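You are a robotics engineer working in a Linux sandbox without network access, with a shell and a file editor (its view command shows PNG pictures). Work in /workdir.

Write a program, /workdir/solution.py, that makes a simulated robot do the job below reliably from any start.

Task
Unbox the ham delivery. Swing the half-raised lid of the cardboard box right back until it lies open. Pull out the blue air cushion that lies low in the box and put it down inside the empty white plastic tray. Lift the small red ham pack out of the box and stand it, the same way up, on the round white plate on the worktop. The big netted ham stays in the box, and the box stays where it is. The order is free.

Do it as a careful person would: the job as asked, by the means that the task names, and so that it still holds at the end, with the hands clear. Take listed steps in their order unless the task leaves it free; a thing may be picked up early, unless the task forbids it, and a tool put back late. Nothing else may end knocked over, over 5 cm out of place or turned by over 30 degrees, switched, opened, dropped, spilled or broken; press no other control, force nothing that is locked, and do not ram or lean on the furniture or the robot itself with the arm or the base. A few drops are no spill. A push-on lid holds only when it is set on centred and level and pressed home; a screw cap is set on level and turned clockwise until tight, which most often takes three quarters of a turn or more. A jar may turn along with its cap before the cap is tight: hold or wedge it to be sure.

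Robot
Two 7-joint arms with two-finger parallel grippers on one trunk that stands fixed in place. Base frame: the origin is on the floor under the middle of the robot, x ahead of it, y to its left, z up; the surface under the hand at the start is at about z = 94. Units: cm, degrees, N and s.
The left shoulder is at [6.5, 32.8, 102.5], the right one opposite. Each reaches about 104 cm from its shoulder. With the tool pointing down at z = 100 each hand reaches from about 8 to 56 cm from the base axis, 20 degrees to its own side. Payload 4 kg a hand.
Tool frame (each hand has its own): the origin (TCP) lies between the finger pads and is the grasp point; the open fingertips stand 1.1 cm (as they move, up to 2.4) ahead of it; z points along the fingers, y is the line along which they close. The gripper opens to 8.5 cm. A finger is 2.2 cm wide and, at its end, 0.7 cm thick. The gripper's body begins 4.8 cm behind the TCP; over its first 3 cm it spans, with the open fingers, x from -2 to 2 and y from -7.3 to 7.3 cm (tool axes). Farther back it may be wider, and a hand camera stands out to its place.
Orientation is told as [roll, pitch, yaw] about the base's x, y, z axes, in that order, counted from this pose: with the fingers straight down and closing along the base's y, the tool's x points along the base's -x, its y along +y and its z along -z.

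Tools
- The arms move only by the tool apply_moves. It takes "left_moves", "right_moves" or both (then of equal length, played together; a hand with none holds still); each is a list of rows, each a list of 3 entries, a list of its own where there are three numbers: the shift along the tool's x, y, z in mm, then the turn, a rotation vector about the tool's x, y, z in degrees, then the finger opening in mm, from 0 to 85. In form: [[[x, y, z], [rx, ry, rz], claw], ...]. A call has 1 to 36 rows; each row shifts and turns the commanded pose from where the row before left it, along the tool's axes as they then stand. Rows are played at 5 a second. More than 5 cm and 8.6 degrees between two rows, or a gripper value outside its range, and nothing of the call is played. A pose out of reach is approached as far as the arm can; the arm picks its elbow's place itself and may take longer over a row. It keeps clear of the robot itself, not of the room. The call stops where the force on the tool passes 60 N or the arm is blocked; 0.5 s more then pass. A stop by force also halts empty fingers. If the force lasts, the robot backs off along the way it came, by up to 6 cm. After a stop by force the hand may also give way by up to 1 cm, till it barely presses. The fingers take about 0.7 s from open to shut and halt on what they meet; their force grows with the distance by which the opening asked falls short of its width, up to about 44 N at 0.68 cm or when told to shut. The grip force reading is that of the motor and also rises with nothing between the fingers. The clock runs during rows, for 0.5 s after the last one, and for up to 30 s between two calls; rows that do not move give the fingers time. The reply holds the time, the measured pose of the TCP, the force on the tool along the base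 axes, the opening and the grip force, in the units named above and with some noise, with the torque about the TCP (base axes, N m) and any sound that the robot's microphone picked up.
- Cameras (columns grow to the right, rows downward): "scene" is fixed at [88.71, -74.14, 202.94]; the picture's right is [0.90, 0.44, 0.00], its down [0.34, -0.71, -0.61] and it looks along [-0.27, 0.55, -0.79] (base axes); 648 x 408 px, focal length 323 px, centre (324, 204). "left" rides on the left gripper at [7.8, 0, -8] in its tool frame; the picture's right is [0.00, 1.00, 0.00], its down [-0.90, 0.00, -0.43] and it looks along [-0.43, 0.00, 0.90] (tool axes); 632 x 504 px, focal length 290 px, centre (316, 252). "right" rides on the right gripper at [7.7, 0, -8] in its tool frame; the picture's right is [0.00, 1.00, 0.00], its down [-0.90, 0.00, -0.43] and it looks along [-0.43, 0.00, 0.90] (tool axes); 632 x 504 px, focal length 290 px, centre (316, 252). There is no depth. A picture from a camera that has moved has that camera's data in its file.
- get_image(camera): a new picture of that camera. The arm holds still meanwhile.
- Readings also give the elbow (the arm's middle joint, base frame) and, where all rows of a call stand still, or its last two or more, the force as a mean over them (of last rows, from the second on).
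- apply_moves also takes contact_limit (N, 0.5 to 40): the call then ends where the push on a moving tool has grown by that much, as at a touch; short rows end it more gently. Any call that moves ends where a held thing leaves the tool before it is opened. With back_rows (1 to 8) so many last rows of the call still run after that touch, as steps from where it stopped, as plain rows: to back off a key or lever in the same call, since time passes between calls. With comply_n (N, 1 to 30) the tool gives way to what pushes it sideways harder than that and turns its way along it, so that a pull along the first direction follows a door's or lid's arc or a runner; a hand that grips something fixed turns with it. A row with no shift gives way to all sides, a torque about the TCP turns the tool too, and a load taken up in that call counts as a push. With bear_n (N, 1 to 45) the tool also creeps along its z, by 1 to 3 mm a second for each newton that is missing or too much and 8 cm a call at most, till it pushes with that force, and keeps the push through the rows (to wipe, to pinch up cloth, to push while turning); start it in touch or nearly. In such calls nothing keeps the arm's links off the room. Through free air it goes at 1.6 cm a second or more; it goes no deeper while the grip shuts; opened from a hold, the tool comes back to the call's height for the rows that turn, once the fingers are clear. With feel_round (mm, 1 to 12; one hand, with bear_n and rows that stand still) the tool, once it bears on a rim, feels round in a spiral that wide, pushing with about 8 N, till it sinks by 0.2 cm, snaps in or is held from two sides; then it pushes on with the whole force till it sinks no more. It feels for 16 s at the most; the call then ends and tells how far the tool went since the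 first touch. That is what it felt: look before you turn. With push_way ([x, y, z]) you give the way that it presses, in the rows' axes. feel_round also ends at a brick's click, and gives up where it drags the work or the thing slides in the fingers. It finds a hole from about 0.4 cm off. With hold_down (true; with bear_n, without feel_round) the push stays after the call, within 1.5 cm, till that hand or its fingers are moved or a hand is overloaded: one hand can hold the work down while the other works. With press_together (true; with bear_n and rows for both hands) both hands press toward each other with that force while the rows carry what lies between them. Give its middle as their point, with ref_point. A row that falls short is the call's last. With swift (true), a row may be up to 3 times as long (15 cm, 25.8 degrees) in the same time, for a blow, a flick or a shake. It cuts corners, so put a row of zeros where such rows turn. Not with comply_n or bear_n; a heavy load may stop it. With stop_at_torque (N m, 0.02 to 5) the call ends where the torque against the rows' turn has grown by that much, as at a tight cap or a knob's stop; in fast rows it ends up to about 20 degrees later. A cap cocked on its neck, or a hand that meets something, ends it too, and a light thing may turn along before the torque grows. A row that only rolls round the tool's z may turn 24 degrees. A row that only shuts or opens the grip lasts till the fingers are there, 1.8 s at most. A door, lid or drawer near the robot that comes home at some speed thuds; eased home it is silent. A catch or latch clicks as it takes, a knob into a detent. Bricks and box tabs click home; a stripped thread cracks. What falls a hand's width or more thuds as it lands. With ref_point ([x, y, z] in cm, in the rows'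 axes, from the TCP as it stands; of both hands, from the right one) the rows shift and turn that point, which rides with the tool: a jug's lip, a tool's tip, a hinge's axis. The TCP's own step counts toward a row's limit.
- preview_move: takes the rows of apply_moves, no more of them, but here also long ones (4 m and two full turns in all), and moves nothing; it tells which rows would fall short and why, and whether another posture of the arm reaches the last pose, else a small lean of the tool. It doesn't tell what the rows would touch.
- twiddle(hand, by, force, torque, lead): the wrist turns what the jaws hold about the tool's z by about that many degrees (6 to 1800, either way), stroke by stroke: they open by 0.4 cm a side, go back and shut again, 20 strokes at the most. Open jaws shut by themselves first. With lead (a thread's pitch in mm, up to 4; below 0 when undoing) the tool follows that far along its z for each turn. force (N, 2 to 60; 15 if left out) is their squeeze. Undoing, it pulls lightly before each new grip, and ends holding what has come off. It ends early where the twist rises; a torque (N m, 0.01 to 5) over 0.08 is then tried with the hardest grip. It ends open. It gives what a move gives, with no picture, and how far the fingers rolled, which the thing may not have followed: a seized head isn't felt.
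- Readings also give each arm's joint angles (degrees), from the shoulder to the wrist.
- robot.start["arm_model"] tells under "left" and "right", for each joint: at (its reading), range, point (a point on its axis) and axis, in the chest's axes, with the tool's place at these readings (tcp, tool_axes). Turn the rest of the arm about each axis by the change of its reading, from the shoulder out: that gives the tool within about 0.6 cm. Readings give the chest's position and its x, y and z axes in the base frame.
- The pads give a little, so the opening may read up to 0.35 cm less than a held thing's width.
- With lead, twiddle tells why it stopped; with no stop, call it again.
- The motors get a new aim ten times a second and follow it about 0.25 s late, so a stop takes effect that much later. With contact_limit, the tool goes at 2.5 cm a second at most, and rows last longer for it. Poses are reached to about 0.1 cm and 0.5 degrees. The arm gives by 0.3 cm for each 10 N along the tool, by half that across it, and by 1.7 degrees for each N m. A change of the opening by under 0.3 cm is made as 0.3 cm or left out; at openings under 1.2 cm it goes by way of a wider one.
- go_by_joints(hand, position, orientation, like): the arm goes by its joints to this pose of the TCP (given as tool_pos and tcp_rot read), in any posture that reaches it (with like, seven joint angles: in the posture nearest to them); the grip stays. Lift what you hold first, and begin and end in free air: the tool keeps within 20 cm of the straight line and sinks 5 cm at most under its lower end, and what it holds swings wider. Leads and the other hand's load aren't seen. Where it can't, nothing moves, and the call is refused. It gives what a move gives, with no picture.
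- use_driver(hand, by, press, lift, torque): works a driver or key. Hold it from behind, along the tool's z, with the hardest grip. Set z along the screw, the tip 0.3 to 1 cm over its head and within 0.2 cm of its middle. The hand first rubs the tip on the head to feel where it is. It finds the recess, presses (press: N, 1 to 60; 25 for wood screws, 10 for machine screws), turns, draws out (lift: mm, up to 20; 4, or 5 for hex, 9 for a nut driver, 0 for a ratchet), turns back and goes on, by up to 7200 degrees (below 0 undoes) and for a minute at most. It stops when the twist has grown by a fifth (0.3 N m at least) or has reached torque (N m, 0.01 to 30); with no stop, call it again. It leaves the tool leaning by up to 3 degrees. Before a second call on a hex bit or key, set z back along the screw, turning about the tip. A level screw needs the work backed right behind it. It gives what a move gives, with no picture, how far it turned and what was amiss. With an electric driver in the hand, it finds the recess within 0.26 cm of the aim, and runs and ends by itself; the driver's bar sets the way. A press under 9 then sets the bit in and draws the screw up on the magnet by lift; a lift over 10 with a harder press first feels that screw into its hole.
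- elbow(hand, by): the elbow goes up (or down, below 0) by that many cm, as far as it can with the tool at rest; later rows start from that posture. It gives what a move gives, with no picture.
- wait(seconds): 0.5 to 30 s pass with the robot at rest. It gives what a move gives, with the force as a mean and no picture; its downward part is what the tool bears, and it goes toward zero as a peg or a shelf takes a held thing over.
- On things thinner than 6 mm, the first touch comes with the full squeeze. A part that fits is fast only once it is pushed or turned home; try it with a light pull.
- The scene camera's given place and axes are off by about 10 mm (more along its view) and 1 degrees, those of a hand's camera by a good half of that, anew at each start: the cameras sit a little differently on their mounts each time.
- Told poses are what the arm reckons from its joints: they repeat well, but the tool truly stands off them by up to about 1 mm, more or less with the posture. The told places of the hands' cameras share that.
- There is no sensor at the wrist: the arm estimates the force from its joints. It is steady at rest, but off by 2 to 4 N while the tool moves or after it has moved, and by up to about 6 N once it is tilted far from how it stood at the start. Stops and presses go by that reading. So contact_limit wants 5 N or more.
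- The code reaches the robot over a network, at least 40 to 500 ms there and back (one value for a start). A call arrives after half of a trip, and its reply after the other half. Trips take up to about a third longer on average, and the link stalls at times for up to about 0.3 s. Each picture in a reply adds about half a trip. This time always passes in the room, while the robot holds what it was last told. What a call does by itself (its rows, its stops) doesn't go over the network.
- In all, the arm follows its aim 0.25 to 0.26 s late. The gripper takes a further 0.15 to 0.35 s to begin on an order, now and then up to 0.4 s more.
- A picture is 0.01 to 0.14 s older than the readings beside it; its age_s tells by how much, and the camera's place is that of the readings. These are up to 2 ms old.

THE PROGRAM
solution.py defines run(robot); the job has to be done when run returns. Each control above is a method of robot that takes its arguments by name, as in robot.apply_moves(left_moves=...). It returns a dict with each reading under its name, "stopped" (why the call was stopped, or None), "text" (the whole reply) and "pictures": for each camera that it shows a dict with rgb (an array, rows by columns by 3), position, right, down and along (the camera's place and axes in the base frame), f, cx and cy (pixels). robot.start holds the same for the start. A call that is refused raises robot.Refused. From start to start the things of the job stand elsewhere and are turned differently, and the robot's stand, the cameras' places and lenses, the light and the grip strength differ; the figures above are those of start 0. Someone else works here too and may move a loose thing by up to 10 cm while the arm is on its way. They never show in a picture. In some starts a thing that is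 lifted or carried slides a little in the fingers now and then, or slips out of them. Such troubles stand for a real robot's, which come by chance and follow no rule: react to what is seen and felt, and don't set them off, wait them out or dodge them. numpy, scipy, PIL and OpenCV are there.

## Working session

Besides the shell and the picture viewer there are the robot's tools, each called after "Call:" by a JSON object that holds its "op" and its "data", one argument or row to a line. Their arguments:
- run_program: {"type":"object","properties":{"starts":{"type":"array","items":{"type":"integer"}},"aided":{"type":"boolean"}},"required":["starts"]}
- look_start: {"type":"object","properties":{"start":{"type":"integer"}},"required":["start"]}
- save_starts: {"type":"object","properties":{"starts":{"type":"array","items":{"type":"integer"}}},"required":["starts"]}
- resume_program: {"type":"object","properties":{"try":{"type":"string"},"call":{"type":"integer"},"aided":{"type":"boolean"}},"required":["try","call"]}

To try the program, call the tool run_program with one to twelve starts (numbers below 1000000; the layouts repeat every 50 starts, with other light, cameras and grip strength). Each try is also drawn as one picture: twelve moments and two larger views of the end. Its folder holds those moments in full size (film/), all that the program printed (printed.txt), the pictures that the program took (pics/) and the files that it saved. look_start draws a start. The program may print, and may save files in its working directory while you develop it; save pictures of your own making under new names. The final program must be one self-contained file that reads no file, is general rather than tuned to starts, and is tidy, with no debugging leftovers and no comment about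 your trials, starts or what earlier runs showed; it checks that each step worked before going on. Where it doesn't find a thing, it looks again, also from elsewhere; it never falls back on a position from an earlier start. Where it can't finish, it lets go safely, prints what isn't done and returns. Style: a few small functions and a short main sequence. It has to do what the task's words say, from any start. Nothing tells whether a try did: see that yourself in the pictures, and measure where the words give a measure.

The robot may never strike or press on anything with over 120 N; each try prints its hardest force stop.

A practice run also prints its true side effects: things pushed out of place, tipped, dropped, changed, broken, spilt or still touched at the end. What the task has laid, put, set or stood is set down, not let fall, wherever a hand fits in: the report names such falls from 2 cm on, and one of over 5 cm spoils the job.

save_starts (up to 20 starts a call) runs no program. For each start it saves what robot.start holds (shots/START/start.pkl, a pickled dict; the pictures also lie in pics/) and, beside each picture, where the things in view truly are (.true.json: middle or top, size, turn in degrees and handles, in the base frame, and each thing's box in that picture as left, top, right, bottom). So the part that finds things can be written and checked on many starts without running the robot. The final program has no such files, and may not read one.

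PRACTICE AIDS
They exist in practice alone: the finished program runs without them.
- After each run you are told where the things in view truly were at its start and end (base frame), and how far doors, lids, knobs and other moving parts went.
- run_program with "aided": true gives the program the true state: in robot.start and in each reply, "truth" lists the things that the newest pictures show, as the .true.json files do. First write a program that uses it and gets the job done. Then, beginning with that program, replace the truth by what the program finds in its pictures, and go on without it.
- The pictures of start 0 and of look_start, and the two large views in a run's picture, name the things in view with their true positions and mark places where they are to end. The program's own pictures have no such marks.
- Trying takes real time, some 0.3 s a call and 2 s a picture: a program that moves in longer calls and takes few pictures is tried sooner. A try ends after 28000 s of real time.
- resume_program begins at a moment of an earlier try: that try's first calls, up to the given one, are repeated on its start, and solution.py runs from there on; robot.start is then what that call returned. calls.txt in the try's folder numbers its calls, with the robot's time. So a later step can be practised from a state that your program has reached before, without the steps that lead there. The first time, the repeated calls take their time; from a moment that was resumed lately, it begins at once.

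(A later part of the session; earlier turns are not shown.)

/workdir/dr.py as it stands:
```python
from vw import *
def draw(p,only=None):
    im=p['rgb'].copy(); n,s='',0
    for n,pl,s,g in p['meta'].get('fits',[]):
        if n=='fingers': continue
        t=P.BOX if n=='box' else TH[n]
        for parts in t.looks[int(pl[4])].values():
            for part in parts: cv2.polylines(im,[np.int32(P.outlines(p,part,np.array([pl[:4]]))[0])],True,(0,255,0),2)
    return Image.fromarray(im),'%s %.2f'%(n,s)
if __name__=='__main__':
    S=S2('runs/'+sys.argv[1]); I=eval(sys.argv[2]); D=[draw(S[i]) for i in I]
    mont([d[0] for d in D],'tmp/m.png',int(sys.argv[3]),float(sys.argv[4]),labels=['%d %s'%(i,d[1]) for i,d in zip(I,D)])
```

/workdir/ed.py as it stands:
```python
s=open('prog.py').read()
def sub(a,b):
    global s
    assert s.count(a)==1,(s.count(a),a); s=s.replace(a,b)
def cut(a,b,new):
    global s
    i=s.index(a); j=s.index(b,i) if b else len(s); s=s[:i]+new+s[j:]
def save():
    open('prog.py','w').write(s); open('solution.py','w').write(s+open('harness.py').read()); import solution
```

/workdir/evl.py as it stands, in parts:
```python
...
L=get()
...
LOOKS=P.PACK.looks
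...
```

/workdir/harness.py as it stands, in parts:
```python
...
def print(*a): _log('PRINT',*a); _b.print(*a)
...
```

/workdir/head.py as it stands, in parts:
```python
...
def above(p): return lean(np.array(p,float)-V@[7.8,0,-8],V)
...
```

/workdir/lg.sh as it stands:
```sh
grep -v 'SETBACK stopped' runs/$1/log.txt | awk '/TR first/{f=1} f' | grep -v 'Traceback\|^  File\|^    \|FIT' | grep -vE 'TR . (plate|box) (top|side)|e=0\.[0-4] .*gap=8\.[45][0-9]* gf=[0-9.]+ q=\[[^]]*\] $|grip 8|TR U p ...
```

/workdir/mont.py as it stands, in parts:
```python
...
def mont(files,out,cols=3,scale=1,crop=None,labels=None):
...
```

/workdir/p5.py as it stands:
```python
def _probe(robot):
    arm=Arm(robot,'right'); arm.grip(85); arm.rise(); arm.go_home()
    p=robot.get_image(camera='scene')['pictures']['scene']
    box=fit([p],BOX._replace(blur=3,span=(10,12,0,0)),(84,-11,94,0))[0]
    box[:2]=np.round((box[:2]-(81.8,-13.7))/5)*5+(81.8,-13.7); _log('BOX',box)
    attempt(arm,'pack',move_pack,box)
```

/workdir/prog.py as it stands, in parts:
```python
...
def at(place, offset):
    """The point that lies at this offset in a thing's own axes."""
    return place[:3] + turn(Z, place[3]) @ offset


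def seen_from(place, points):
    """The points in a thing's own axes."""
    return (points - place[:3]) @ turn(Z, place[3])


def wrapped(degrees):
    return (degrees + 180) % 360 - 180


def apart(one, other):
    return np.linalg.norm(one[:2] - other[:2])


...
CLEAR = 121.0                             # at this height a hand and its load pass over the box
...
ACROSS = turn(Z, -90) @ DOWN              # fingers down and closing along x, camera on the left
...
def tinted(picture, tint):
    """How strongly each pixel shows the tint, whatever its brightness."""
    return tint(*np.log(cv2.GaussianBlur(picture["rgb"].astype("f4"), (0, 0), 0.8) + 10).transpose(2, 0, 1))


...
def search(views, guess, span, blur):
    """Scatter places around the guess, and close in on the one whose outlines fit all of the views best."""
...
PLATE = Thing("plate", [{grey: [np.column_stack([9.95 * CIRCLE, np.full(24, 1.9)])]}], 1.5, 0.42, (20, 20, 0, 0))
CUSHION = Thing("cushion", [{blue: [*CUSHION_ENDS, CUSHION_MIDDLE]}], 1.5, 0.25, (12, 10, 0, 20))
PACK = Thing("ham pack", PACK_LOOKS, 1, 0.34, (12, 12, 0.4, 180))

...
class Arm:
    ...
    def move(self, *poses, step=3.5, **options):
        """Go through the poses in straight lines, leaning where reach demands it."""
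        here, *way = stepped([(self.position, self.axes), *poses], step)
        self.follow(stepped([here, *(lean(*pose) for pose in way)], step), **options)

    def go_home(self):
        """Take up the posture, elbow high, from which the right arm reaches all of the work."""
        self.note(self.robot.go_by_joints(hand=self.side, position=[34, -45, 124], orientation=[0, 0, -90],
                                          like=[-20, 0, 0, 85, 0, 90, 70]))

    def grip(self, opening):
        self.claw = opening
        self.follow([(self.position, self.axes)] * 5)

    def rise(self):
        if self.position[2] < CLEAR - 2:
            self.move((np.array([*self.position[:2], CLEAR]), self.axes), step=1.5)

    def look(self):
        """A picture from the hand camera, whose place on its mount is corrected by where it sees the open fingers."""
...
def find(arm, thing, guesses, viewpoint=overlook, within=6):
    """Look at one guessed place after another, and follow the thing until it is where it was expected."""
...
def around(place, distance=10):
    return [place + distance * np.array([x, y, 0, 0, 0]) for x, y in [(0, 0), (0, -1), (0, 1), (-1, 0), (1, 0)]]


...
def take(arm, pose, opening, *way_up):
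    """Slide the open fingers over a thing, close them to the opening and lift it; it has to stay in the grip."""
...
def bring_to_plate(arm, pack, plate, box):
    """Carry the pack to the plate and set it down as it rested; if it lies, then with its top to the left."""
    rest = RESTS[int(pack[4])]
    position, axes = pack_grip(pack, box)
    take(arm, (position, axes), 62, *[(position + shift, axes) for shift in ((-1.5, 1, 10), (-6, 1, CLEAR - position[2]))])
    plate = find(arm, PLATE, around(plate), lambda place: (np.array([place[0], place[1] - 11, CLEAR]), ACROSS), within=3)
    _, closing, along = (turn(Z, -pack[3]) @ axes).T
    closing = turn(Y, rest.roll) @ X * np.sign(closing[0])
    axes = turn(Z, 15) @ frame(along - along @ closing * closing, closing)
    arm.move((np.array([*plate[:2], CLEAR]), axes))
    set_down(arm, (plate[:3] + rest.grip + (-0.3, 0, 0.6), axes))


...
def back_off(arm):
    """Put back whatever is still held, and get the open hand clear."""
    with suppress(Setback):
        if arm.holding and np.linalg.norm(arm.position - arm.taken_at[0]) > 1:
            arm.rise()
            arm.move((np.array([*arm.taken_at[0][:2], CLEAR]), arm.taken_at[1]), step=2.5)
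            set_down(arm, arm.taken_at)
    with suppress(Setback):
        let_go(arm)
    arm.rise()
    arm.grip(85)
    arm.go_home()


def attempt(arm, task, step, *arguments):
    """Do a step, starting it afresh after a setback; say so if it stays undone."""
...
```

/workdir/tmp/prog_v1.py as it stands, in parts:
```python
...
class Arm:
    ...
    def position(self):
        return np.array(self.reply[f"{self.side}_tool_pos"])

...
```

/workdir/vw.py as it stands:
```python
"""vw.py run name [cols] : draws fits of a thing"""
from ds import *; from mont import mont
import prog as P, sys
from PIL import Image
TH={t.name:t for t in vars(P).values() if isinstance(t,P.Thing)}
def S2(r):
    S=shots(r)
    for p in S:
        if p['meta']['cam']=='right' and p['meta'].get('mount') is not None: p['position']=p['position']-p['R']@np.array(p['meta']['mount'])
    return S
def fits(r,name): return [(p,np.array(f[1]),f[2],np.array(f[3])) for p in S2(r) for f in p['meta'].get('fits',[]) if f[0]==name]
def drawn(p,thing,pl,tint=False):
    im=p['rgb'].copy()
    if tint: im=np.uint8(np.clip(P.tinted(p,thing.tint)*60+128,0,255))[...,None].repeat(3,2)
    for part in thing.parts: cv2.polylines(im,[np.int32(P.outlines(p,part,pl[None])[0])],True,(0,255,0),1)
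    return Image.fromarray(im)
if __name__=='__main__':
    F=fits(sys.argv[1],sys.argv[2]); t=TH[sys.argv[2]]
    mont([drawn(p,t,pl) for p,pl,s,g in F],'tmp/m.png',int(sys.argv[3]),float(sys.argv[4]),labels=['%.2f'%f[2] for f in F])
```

View /workdir/tmp/m.png

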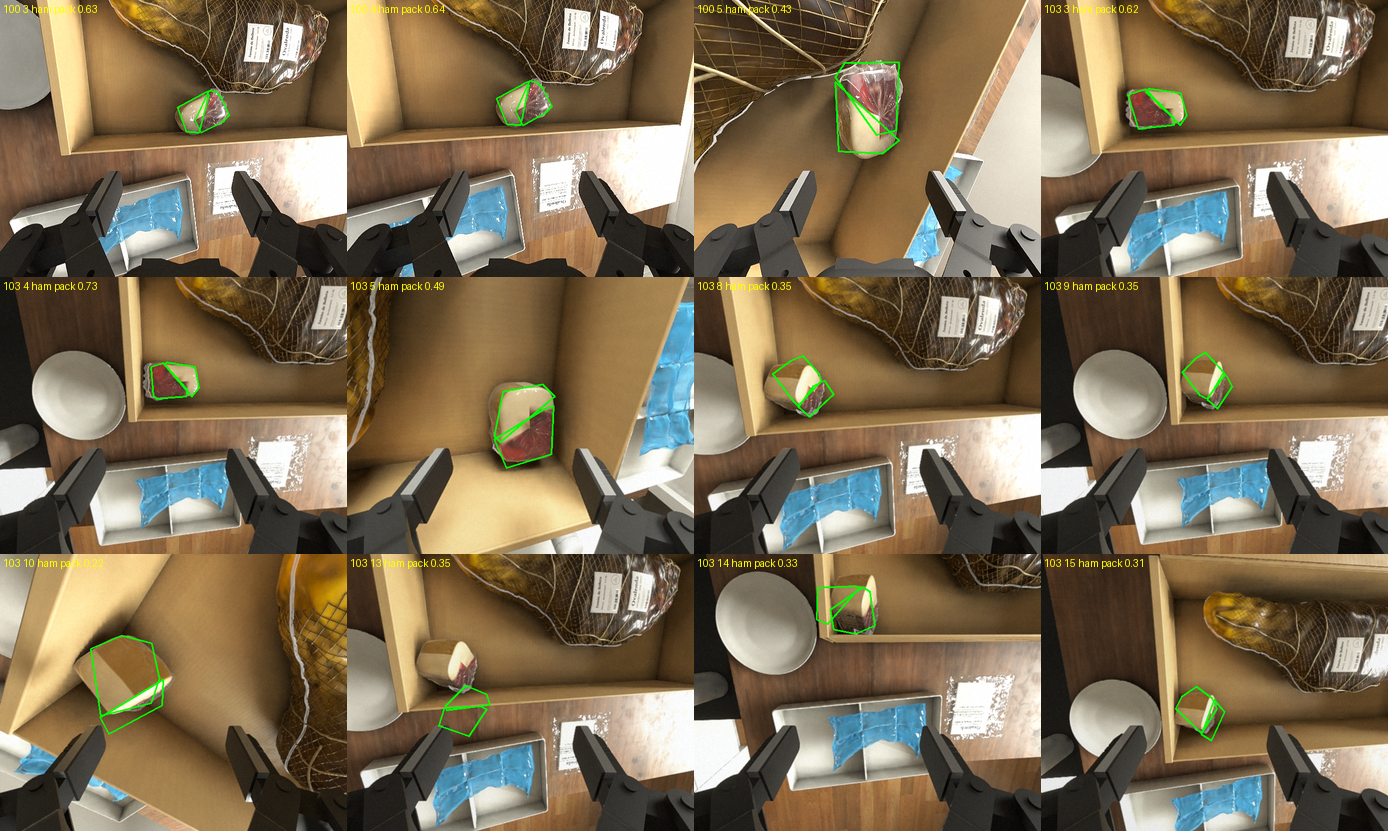

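```bash
cd /workdir; cat > zz.py <<'E'
from evl import *
I=[i for i,l in enumerate(L) if 'hover' in l[2] and l[4]]
def one3(a):
    i,zs=a; p,pl,*_=L[i]; look=LOOKS[int(pl[4])]
    q,s=P.search([(p,P.tinted(p,t),parts) for t,parts in look.items()],pl[:4],(2,2,zs,20),1)
    return [*P.seen_from(pl,q[:3]),P.wrapped(q[3]-pl[3]),s]
if __name__=='__main__':
  K=np.array([L[i][1][4] for i in I])
  with Pool(2) as pool:
    for zs in(0,.4,1.5):
        E=np.array(pool.map(one3,[(i,zs) for i in I]))
        for k in range(5): print(zs,k,(K==k).sum(),E[K==k].mean(0).round(2),E[K==k].std(0).round(2))
E
python zz.py; grep -h "FIT.*ham" runs/036*/log.txt | awk '{print $5,$6,$7,$8,$9}' | head -24 | paste - - -
```

```text
0 0 12 [-0.06 -0.14  0.   -1.02  0.42] [0.13 0.5  0.   1.89 0.06]
0 1 8 [-0.04 -0.04  0.    0.49  0.53] [0.02 0.08 0.   0.54 0.09]
0 2 11 [-0.05  0.05  0.    0.03  0.59] [0.13 0.08 0.   0.68 0.1 ]
0 3 10 [-0.01 -0.03  0.    0.88  0.51] [0.13 0.11 0.   2.12 0.08]
0 4 7 [-0.08  0.01  0.    0.26  0.53] [0.15 0.14 0.   0.87 0.07]
0.4 0 12 [ 0.04 -0.15 -0.4  -1.36  0.45] [0.13 0.34 0.   1.74 0.06]
0.4 1 8 [-0.06 -0.05  0.03  0.46  0.53] [0.03 0.15 0.25 0.88 0.09]
0.4 2 11 [-0.07  0.17  0.31  0.22  0.59] [0.13 0.1  0.14 0.61 0.1 ]
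0.4 3 10 [-0.02  0.07  0.21  0.49  0.52] [0.13 0.21 0.24 1.88 0.08]
0.4 4 7 [-0.09  0.09  0.29  0.53  0.53] [0.13 0.14 0.09 0.92 0.07]
1.5 0 12 [ 0.1  -0.13 -0.67 -0.95  0.46] [0.13 0.24 0.23 2.51 0.06]
1.5 1 8 [-0.06 -0.05  0.04  0.47  0.53] [0.03 0.16 0.26 0.85 0.09]
1.5 2 11 [-0.07  0.17  0.32  0.2   0.59] [0.14 0.1  0.15 0.62 0.1 ]
1.5 3 10 [-0.03  0.2   0.47 -0.03  0.52] [0.12 0.34 0.48 1.54 0.08]
1.5 4 7 [-0.09  0.1   0.3   0.4   0.53] [0.13 0.15 0.09 0.9  0.07]
[71.27, -13.67, 94.8, 0.44, 0.0]	[71.67, -13.64, 94.4, 0.87, 0.0]	[35.41, 2.01, 95.0, 12.69, 0.0]
[71.21, -23.6, 94.79, 0.46, 0.0]	[71.61, -23.59, 94.43, 2.54, 0.0]	[36.37, -21.76, 94.34, 9.48, 0.0]
[71.57, -24.2, 94.8, 1.31, 0.0]	[71.75, -23.82, 94.4, -1.63, 0.0]	[67.67, -16.77, 94.8, 4.57, 1.0]
[67.46, -16.61, 95.19, 5.66, 1.0]	[67.46, -16.07, 94.8, 6.09, 1.0]	[37.36, -21.9, 94.99, 15.89, 1.0]
[37.39, -21.91, 94.74, 15.96, 1.0]	[37.28, -21.62, 94.47, 15.67, 1.0]	[38.1, -21.61, 94.29, 7.99, 0.0]
[71.71, -23.64, 94.8, 1.43, 0.0]	[71.91, -23.66, 94.4, 1.28, 0.0]	[38.68, -2.26, 94.9, 13.69, 0.0]
[71.57, -23.65, 94.8, 0.61, 0.0]	[71.69, -23.59, 94.5, 3.08, 0.0]	[34.94, -20.92, 94.86, 10.22, 0.0]
[71.65, -28.8, 94.8, 0.25, 0.0]	[71.78, -28.62, 94.49, -0.13, 0.0]	[38.37, -20.03, 94.77, 13.91, 0.0]
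```

```bash
cd /workdir; python - <<'E'
from ed import *
sub('PACK_LOOKS, 1, 0.34, (12, 12, 0.4, 180)','PACK_LOOKS, 1, 0.37, (12, 12, 0, 180)')
sub('''    take(arm, (position, axes), 62, *[(position + shift, axes) for shift in ((-1.5, 1, 10), (-6, 1, CLEAR - position[2]))])
''','''    to_room = np.clip(at(box, (-17, -8, 0)) - position, -6, 6) * (1, 1, 0)
    take(arm, (position, axes), 62, (position + to_room / 4 + 10 * Z, axes), (above(position + to_room), axes))
''')
sub('''def apart(one''','''def above(point):
    return np.array([*point[:2], CLEAR])


def apart(one''')
sub("(np.array([*self.position[:2], CLEAR]), self.axes)","(above(self.position), self.axes)")
sub("(np.array([place[0], place[1] - 11, CLEAR]), ACROSS)","(above(place) - 11 * Y, ACROSS)")
sub("arm.move((np.array([*plate[:2], CLEAR]), axes))","arm.move((above(plate), axes))")
sub("(np.array([*arm.taken_at[0][:2], CLEAR]), arm.taken_at[1])","(above(arm.taken_at[0]), arm.taken_at[1])")
save()
E
cat prog.py harness.py p5.py > solution.py
```

```text
(no output)
```

Call:
{"op": "resume_program", "data": {
  "try": "024_start103",
  "call": 72
}}

```text
start 103: the program ran to its end; ended at 373 s after 95 calls; force stops 0; side effects: ham tip tipped; picture: runs/039_start103/film.png
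truly, at the start (base frame, cm): box lid middle [81.8, 6.6, 123.2], turned to 70.6 degrees (shut 0.0, open 197.0); small ham pack middle [71.8, -13.6, 100.0], turned 90.0 degrees; side plate middle [37.4, -16.7, 95.0], turned -177.0 degrees; short air cushion middle [55.0, -3.5, 100.1]; cutlery tray middle [57.1, -44.4, 96.0], turned 4.0 degrees; far side flap middle [49.8, 1.3, 120.8], turned to 19.5 degrees (shut 0.0, open 80.0); far tuck tab middle [48.8, -5.8, 139.3], turned to 24.0 degrees (shut 0.0, open 80.0)
truly, at the end (base frame, cm): box lid middle [81.8, 26.6, 103.7], turned to 198.1 degrees (shut 0.0, open 197.0); small ham pack middle [57.3, -14.0, 97.6], turned 89.0 degrees; side plate middle [37.4, -16.7, 95.0], turned -177.0 degrees; short air cushion middle [61.4, -41.2, 97.3]; cutlery tray middle [57.1, -44.4, 96.0], turned 4.0 degrees; far tuck tab middle [48.7, 46.8, 103.8], turned to 24.1 degrees (shut 0.0, open 80.0); far side flap middle [49.8, 27.9, 109.4], turned to 19.7 degrees (shut 0.0, open 80.0)
truly, parts that move: box lid turns from 0 (shut) to 197 (open) degrees: 70.6 at the start, 70.6 to 198.2 on the way, 198.1 at the end; far side flap turns from 0 (shut) to 80 (open) degrees: 19.5 at the start, 19.5 to 19.7 on the way, 19.7 at the end; far tuck tab turns from 0 (shut) to 80 (open) degrees: 24 at the start, 24 to 24.1 on the way, 24.1 at the end
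Not done: pack (stopped in row 6 (right hand): the force on the tool changed by as much as was asked; the commanded pose now lies on the row's line, as far along as the tool got).
```

Call:
{"op": "resume_program", "data": {
  "try": "033_start204",
  "call": 105
}}

```text
start 204: the program ran to its end; ended at 312 s after 47 calls; force stops 0; side effects: none; picture: runs/040_start204/film.png
truly, at the start (base frame, cm): box lid middle [81.8, -3.4, 123.2], turned to 70.6 degrees (shut 0.0, open 197.0); small ham pack middle [71.8, -23.6, 100.0], turned 90.0 degrees; side plate middle [38.5, -15.0, 95.0], turned 90.0 degrees; short air cushion middle [55.0, -13.5, 100.1]; cutlery tray middle [50.1, -54.1, 96.0], turned -177.0 degrees; far side flap middle [49.8, -8.7, 120.8], turned to 19.5 degrees (shut 0.0, open 80.0); far tuck tab middle [48.8, -15.8, 139.3], turned to 24.0 degrees (shut 0.0, open 80.0)
truly, at the end (base frame, cm): box lid middle [81.8, 16.6, 103.6], turned to 198.3 degrees (shut 0.0, open 197.0); small ham pack middle [38.9, -14.1, 100.2], turned -87.0 degrees; side plate middle [38.5, -15.0, 95.0], turned 90.0 degrees; short air cushion middle [54.4, -52.0, 97.4]; cutlery tray middle [50.1, -54.1, 96.0], turned -177.0 degrees; far tuck tab middle [48.8, 36.8, 103.7], turned to 24.0 degrees (shut 0.0, open 80.0); far side flap middle [49.8, 18.0, 109.3], turned to 19.5 degrees (shut 0.0, open 80.0)
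truly, parts that move: box lid turns from 0 (shut) to 197 (open) degrees: 70.6 at the start, 70.6 to 198.3 on the way, 198.3 at the end; far side flap turns from 0 (shut) to 80 (open) degrees: 19.5 at the start, 19.5 to 19.5 on the way, 19.5 at the end; far tuck tab turns from 0 (shut) to 80 (open) degrees: 24 at the start, 24 to 24 on the way, 24 at the end; front flap turns from 90 (shut) to 21 (open) degrees: 22 at the start, 22 to 22 on the way, 22 at the end
```

Call:
{"op": "resume_program", "data": {
  "try": "033_start204",
  "call": 324
}}

```text
start 204: the program ran to its end; ended at 962 s after 184 calls; force stops 0; side effects: ham tip tipped; picture: runs/041_start204/film.png
truly, at the start (base frame, cm): box lid middle [81.8, -3.4, 123.2], turned to 70.6 degrees (shut 0.0, open 197.0); small ham pack middle [71.8, -23.6, 100.0], turned 90.0 degrees; side plate middle [38.5, -15.0, 95.0], turned 90.0 degrees; short air cushion middle [55.0, -13.5, 100.1]; cutlery tray middle [50.1, -54.1, 96.0], turned -177.0 degrees; far side flap middle [49.8, -8.7, 120.8], turned to 19.5 degrees (shut 0.0, open 80.0); far tuck tab middle [48.8, -15.8, 139.3], turned to 24.0 degrees (shut 0.0, open 80.0)
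truly, at the end (base frame, cm): box lid middle [81.8, 16.6, 103.7], turned to 198.2 degrees (shut 0.0, open 197.0); small ham pack middle [66.8, -20.9, 97.7], turned 163.0 degrees; side plate middle [38.5, -15.0, 95.0], turned 90.0 degrees; short air cushion middle [54.4, -52.0, 97.4]; cutlery tray middle [50.1, -54.1, 96.0], turned -177.0 degrees; far tuck tab middle [48.8, 36.8, 103.8], turned to 24.2 degrees (shut 0.0, open 80.0); far side flap middle [49.8, 17.9, 109.3], turned to 19.7 degrees (shut 0.0, open 80.0)
truly, parts that move: box lid turns from 0 (shut) to 197 (open) degrees: 70.6 at the start, 70.6 to 198.3 on the way, 198.2 at the end; far side flap turns from 0 (shut) to 80 (open) degrees: 19.5 at the start, 19.5 to 19.7 on the way, 19.7 at the end; far tuck tab turns from 0 (shut) to 80 (open) degrees: 24 at the start, 24 to 24.2 on the way, 24.2 at the end
Not done: pack (the plate was not found).
```

Call:
{"op": "resume_program", "data": {
  "try": "033_start202",
  "call": 208
}}

```text
start 202: the program ran to its end; ended at 612 s after 78 calls; force stops 0; side effects: ham tip tipped; picture: runs/042_start202/film.png
truly, at the start (base frame, cm): box lid middle [81.8, -3.4, 123.2], turned to 70.6 degrees (shut 0.0, open 197.0); small ham pack middle [71.8, -23.6, 100.0], turned 90.0 degrees; side plate middle [38.5, -15.0, 95.0], turned 90.0 degrees; short air cushion middle [55.0, -13.5, 100.1]; cutlery tray middle [44.8, -48.3, 96.0], turned 162.0 degrees; far side flap middle [49.8, -8.7, 120.8], turned to 19.5 degrees (shut 0.0, open 80.0); far tuck tab middle [48.8, -15.8, 139.3], turned to 24.0 degrees (shut 0.0, open 80.0)
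truly, at the end (base frame, cm): box lid middle [81.8, 16.6, 103.6], turned to 198.2 degrees (shut 0.0, open 197.0); small ham pack middle [65.0, -21.0, 97.7], turned 8.0 degrees; side plate middle [38.5, -15.0, 95.0], turned 90.0 degrees; short air cushion middle [49.9, -47.1, 97.3]; cutlery tray middle [44.8, -48.3, 96.0], turned 162.0 degrees; far tuck tab middle [48.8, 36.8, 103.7], turned to 24.1 degrees (shut 0.0, open 80.0); far side flap middle [49.8, 18.0, 109.3], turned to 19.6 degrees (shut 0.0, open 80.0)
truly, parts that move: box lid turns from 0 (shut) to 197 (open) degrees: 70.6 at the start, 70.6 to 198.3 on the way, 198.2 at the end; far side flap turns from 0 (shut) to 80 (open) degrees: 19.5 at the start, 19.5 to 19.6 on the way, 19.6 at the end; far tuck tab turns from 0 (shut) to 80 (open) degrees: 24 at the start, 24 to 24.1 on the way, 24.1 at the end; front flap turns from 90 (shut) to 21 (open) degrees: 22 at the start, 22 to 22 on the way, 22 at the end
Not done: pack (stopped in row 5 (right hand): the force on the tool changed by as much as was asked; the commanded pose now lies on the row's line, as far along as the tool got).
```

```bash
cd /workdir; f(){ sed -E 's/ gf=[0-9.]+//; s/, /,/g; s/ q=\[[^]]*\]//; s/\.0([],])/\1/g; s/!! stopped in row [0-9]+ \(right hand\): the (force|held).*/!!\1/; s/ guess=.*//' | grep -v "SETBACK stopped\|grip 85" | cut -c1-130; }; for r in 039_start103 041_start204 042_start202; do echo $r; grep -E 'FIT|!!|SETB|grip|BOX' runs/$r/log.txt | f | head -19; done
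```

```text
039_start103
   FIT #0 box [83.31,-3.02,94,0,0] s=0.57
BOX [81.8 -3.7 94.   0.   0. ]
   FIT #1 plate [37.76,-16.09,94,0,0] s=0.93
   FIT #2 plate [37.76,-16.08,94,0,0] s=0.88
   FIT #3 ham pack [57.8,-12.7,94.4,93.07,3] s=0.62
   FIT #4 ham pack [57.76,-12.47,94.4,92.61,3] s=0.72
   FIT #5 ham pack [57.92,-12.94,94.4,91.3,3] s=0.51
t=173.3 grip 62 gap=8.32 F=[-0.2,2.1,6.2]
   SETBACK the thing slid in the fingers
t=185.0 r p=[60.6,-13,100.6] e=4.6 r=[24,4,-177] F=[0,0.5,-2.9] gap=7.24 !!force
t=186.4 r p=[60.6,-13,100.5] e=4.5 r=[24,4,-177] F=[2.1,0.2,-2.8] gap=7.24 !!force
   FIT #6 plate [37.69,-16.28,94,0,0] s=0.93
   FIT #7 plate [37.71,-16.24,94,0,0] s=0.89
   FIT #8 ham pack [57.8,-13.82,94.4,90.63,3] s=0.66
   FIT #9 ham pack [57.82,-13.7,94.4,90.5,3] s=0.73
   FIT #10 ham pack [57.87,-14.25,94.4,87.49,3] s=0.49
t=228.4 r p=[60.4,-13.6,99.2] e=1.4 r=[24,4,179] F=[-1.1,2.4,0.4] gap=8.53 !!force
   FIT #11 plate [37.72,-16.3,94,0,0] s=0.93
   FIT #12 plate [37.67,-16.27,94,0,0] s=0.89
041_start204
   FIT #0 box [80.48,-14.33,94,0,0] s=0.62
BOX [ 81.8 -13.7  94.    0.    0. ]
   FIT #1 plate [38.89,-14.86,94,0,0] s=0.88
   FIT #2 ham pack [66.97,-20.66,94.4,-16.17,4] s=0.70
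   FIT #3 ham pack [67,-20.65,94.4,-16.24,4] s=0.71
   FIT #4 ham pack [66.68,-20.68,94.4,-17.17,4] s=0.59
t=653.5 grip 62 gap=7.99 F=[1,0.8,0.7]
   FIT #5 plate [52.98,-33.3,94,0,0] s=0.37
   FIT #6 plate [38.53,-15.12,94,0,0] s=0.91
   FIT #7 plate [52.63,-33.43,94,0,0] s=0.36
   FIT #8 plate [53.18,-23.1,94,0,0] s=0.38
   FIT #9 plate [38.69,-14.8,94,0,0] s=0.38
   FIT #10 plate [38.57,-14.92,94,0,0] s=0.48
   FIT #11 plate [52.81,-33.37,94,0,0] s=0.37
   SETBACK the plate was not found
t=683.0 r p=[65.9,-23.4,98.1] e=1.9 r=[4,-4,-108] F=[-0.7,0.2,-1.9] gap=7.92 !!force
t=684.2 r p=[65.9,-23.4,98.1] e=1.9 r=[4,-4,-107] F=[-1.1,0.4,-2.3] gap=7.92 !!force
   FIT #12 plate [38.7,-14.75,94,0,0] s=0.89
   FIT #13 ham pack [66.93,-20.7,94.4,-16.94,4] s=0.70
042_start202
   FIT #0 box [82.74,-16.58,94,0,0] s=0.52
BOX [ 81.8 -18.7  94.    0.    0. ]
   FIT #1 plate [38.27,-14.84,94,0,0] s=0.93
   FIT #2 ham pack [64.74,-20.67,94.4,7.12,3] s=0.69
   FIT #3 ham pack [65.54,-21.31,94.4,7.48,3] s=0.63
   FIT #4 ham pack [64.57,-21.25,94.4,6.19,3] s=0.61
t=453.6 r p=[64.8,-24.1,100.1] e=2.2 r=[4,4,-83] F=[-0.1,-0.3,1.7] gap=8.52 !!force
   FIT #5 plate [38.06,-14.74,94,0,0] s=0.90
   FIT #6 ham pack [64.49,-20.96,94.4,6.7,3] s=0.72
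   FIT #7 ham pack [64.36,-21.1,94.4,6.08,3] s=0.73
   FIT #8 ham pack [64.6,-21.24,94.4,5.66,3] s=0.62
t=491.7 r p=[64.8,-24,100.2] e=2.2 r=[5,4,-84] F=[0.2,-1.4,2.2] gap=8.52 !!force
   FIT #9 plate [38.1,-14.68,94,0,0] s=0.90
   FIT #10 ham pack [64.51,-20.9,94.4,6.7,3] s=0.72
   FIT #11 ham pack [64.47,-21.11,94.4,6.15,3] s=0.73
   FIT #12 ham pack [64.61,-21.26,94.4,5.36,3] s=0.63
t=528.4 r p=[64.7,-24,100.2] e=2.2 r=[4,4,-84] F=[1.8,-0.1,2.4] gap=8.52 !!force
   FIT #13 plate [38.08,-14.7,94,0,0] s=0.90
   FIT #14 ham pack [64.5,-20.91,94.4,6.29,3] s=0.73
```

```bash
cd /workdir; python - <<'E'
from dr import *
ims=[];lb=[]
for r,I in(('041_start204',[5,6,9,10]),('040_start204',None),('036_start211',None),('036_start210',None)):
    S=S2('runs/'+r); I=I or [i for i,p in enumerate(S) if any(f[0]=='plate' for f in p['meta'].get('fits',[])) and p['meta']['gap']<8.2]
    for i in I: d=draw(S[i]); ims.append(d[0]); lb.append('%s %d %s'%(r[-3:],i,d[1]))
mont(ims,'tmp/m.png',4,.5,labels=lb)
E
```

```text
(no output)
```

View /workdir/tmp/m.png

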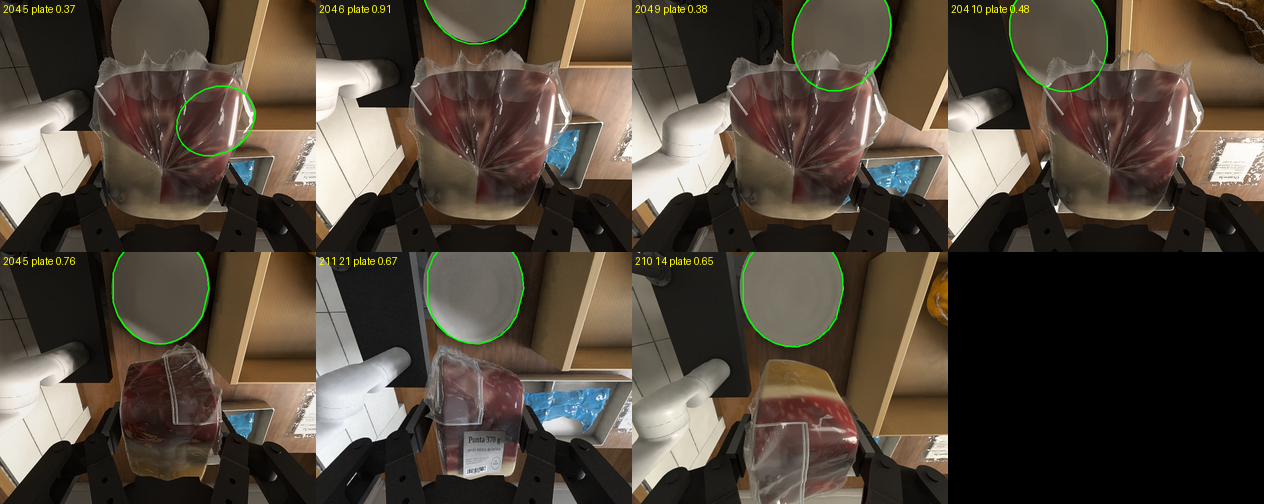

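```bash
cd /workdir; python - <<'E'
from ed import *
sub('''    plate = find(arm, PLATE, around(plate), lambda place: (above(place) - 11 * Y, ACROSS), within=3)
''','''    past_pack = (3 * rest.grip[1] - 11) * Y
    plate = find(arm, PLATE, around(plate), lambda place: (above(place) + past_pack, ACROSS), within=3)
''')
save()
E
cat > p5.py <<'E'
def _probe(robot):
    arm=Arm(robot,'right'); arm.grip(85); arm.rise(); arm.go_home()
    attempt(arm,'pack',move_pack,np.array([81.8,-13.7,94,0,0]))
E
cat prog.py harness.py p5.py > solution.py
```

```text
(no output)
```

Call:
{"op": "resume_program", "data": {
  "try": "033_start204",
  "call": 324
}}

```text
start 204: the program ran to its end; ended at 728 s after 46 calls; force stops 0; side effects: none; picture: runs/043_start204/film.png
truly, at the start (base frame, cm): box lid middle [81.8, -3.4, 123.2], turned to 70.6 degrees (shut 0.0, open 197.0); small ham pack middle [71.8, -23.6, 100.0], turned 90.0 degrees; side plate middle [38.5, -15.0, 95.0], turned 90.0 degrees; short air cushion middle [55.0, -13.5, 100.1]; cutlery tray middle [50.1, -54.1, 96.0], turned -177.0 degrees; far side flap middle [49.8, -8.7, 120.8], turned to 19.5 degrees (shut 0.0, open 80.0); far tuck tab middle [48.8, -15.8, 139.3], turned to 24.0 degrees (shut 0.0, open 80.0)
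truly, at the end (base frame, cm): box lid middle [81.8, 16.6, 103.6], turned to 198.2 degrees (shut 0.0, open 197.0); small ham pack middle [38.8, -14.7, 100.2], turned 176.0 degrees; side plate middle [38.5, -15.0, 95.0], turned 90.0 degrees; short air cushion middle [54.4, -52.0, 97.4]; cutlery tray middle [50.1, -54.1, 96.0], turned -177.0 degrees; far tuck tab middle [48.8, 36.8, 103.7], turned to 24.1 degrees (shut 0.0, open 80.0); far side flap middle [49.8, 17.9, 109.3], turned to 19.6 degrees (shut 0.0, open 80.0)
truly, parts that move: box lid turns from 0 (shut) to 197 (open) degrees: 70.6 at the start, 70.6 to 198.2 on the way, 198.2 at the end; far side flap turns from 0 (shut) to 80 (open) degrees: 19.5 at the start, 19.5 to 19.6 on the way, 19.6 at the end; far tuck tab turns from 0 (shut) to 80 (open) degrees: 24 at the start, 24 to 24.1 on the way, 24.1 at the end
```

Call:
{"op": "resume_program", "data": {
  "try": "033_start204",
  "call": 209
}}

```text
start 204: the program ran to its end; ended at 525 s after 46 calls; force stops 0; side effects: none; picture: runs/044_start204/film.png
truly, at the start (base frame, cm): box lid middle [81.8, -3.4, 123.2], turned to 70.6 degrees (shut 0.0, open 197.0); small ham pack middle [71.8, -23.6, 100.0], turned 90.0 degrees; side plate middle [38.5, -15.0, 95.0], turned 90.0 degrees; short air cushion middle [55.0, -13.5, 100.1]; cutlery tray middle [50.1, -54.1, 96.0], turned -177.0 degrees; far side flap middle [49.8, -8.7, 120.8], turned to 19.5 degrees (shut 0.0, open 80.0); far tuck tab middle [48.8, -15.8, 139.3], turned to 24.0 degrees (shut 0.0, open 80.0)
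truly, at the end (base frame, cm): box lid middle [81.8, 16.6, 103.6], turned to 198.2 degrees (shut 0.0, open 197.0); small ham pack middle [38.5, -14.0, 100.2], turned 5.0 degrees; side plate middle [38.5, -15.0, 95.0], turned 90.0 degrees; short air cushion middle [54.4, -52.0, 97.4]; cutlery tray middle [50.1, -54.1, 96.0], turned -177.0 degrees; far tuck tab middle [48.8, 36.8, 103.7], turned to 24.0 degrees (shut 0.0, open 80.0); far side flap middle [49.8, 18.0, 109.3], turned to 19.5 degrees (shut 0.0, open 80.0)
truly, parts that move: box lid turns from 0 (shut) to 197 (open) degrees: 70.6 at the start, 70.6 to 198.3 on the way, 198.2 at the end; far side flap turns from 0 (shut) to 80 (open) degrees: 19.5 at the start, 19.5 to 19.5 on the way, 19.5 at the end; far tuck tab turns from 0 (shut) to 80 (open) degrees: 24 at the start, 24 to 24 on the way, 24 at the end
```

Call:
{"op": "resume_program", "data": {
  "try": "033_start202",
  "call": 208
}}

```text
start 202: the program ran to its end; ended at 525 s after 46 calls; force stops 0; side effects: none; picture: runs/045_start202/film.png
truly, at the start (base frame, cm): box lid middle [81.8, -3.4, 123.2], turned to 70.6 degrees (shut 0.0, open 197.0); small ham pack middle [71.8, -23.6, 100.0], turned 90.0 degrees; side plate middle [38.5, -15.0, 95.0], turned 90.0 degrees; short air cushion middle [55.0, -13.5, 100.1]; cutlery tray middle [44.8, -48.3, 96.0], turned 162.0 degrees; far side flap middle [49.8, -8.7, 120.8], turned to 19.5 degrees (shut 0.0, open 80.0); far tuck tab middle [48.8, -15.8, 139.3], turned to 24.0 degrees (shut 0.0, open 80.0)
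truly, at the end (base frame, cm): box lid middle [81.8, 16.6, 103.6], turned to 198.2 degrees (shut 0.0, open 197.0); small ham pack middle [38.2, -14.2, 100.2], turned 9.0 degrees; side plate middle [38.5, -15.0, 95.0], turned 90.0 degrees; short air cushion middle [49.9, -47.1, 97.3]; cutlery tray middle [44.8, -48.3, 96.0], turned 162.0 degrees; far tuck tab middle [48.8, 36.8, 103.7], turned to 24.1 degrees (shut 0.0, open 80.0); far side flap middle [49.8, 18.0, 109.3], turned to 19.5 degrees (shut 0.0, open 80.0)
truly, parts that move: box lid turns from 0 (shut) to 197 (open) degrees: 70.6 at the start, 70.6 to 198.2 on the way, 198.2 at the end; far side flap turns from 0 (shut) to 80 (open) degrees: 19.5 at the start, 19.5 to 19.5 on the way, 19.5 at the end; far tuck tab turns from 0 (shut) to 80 (open) degrees: 24 at the start, 24 to 24.1 on the way, 24.1 at the end
```

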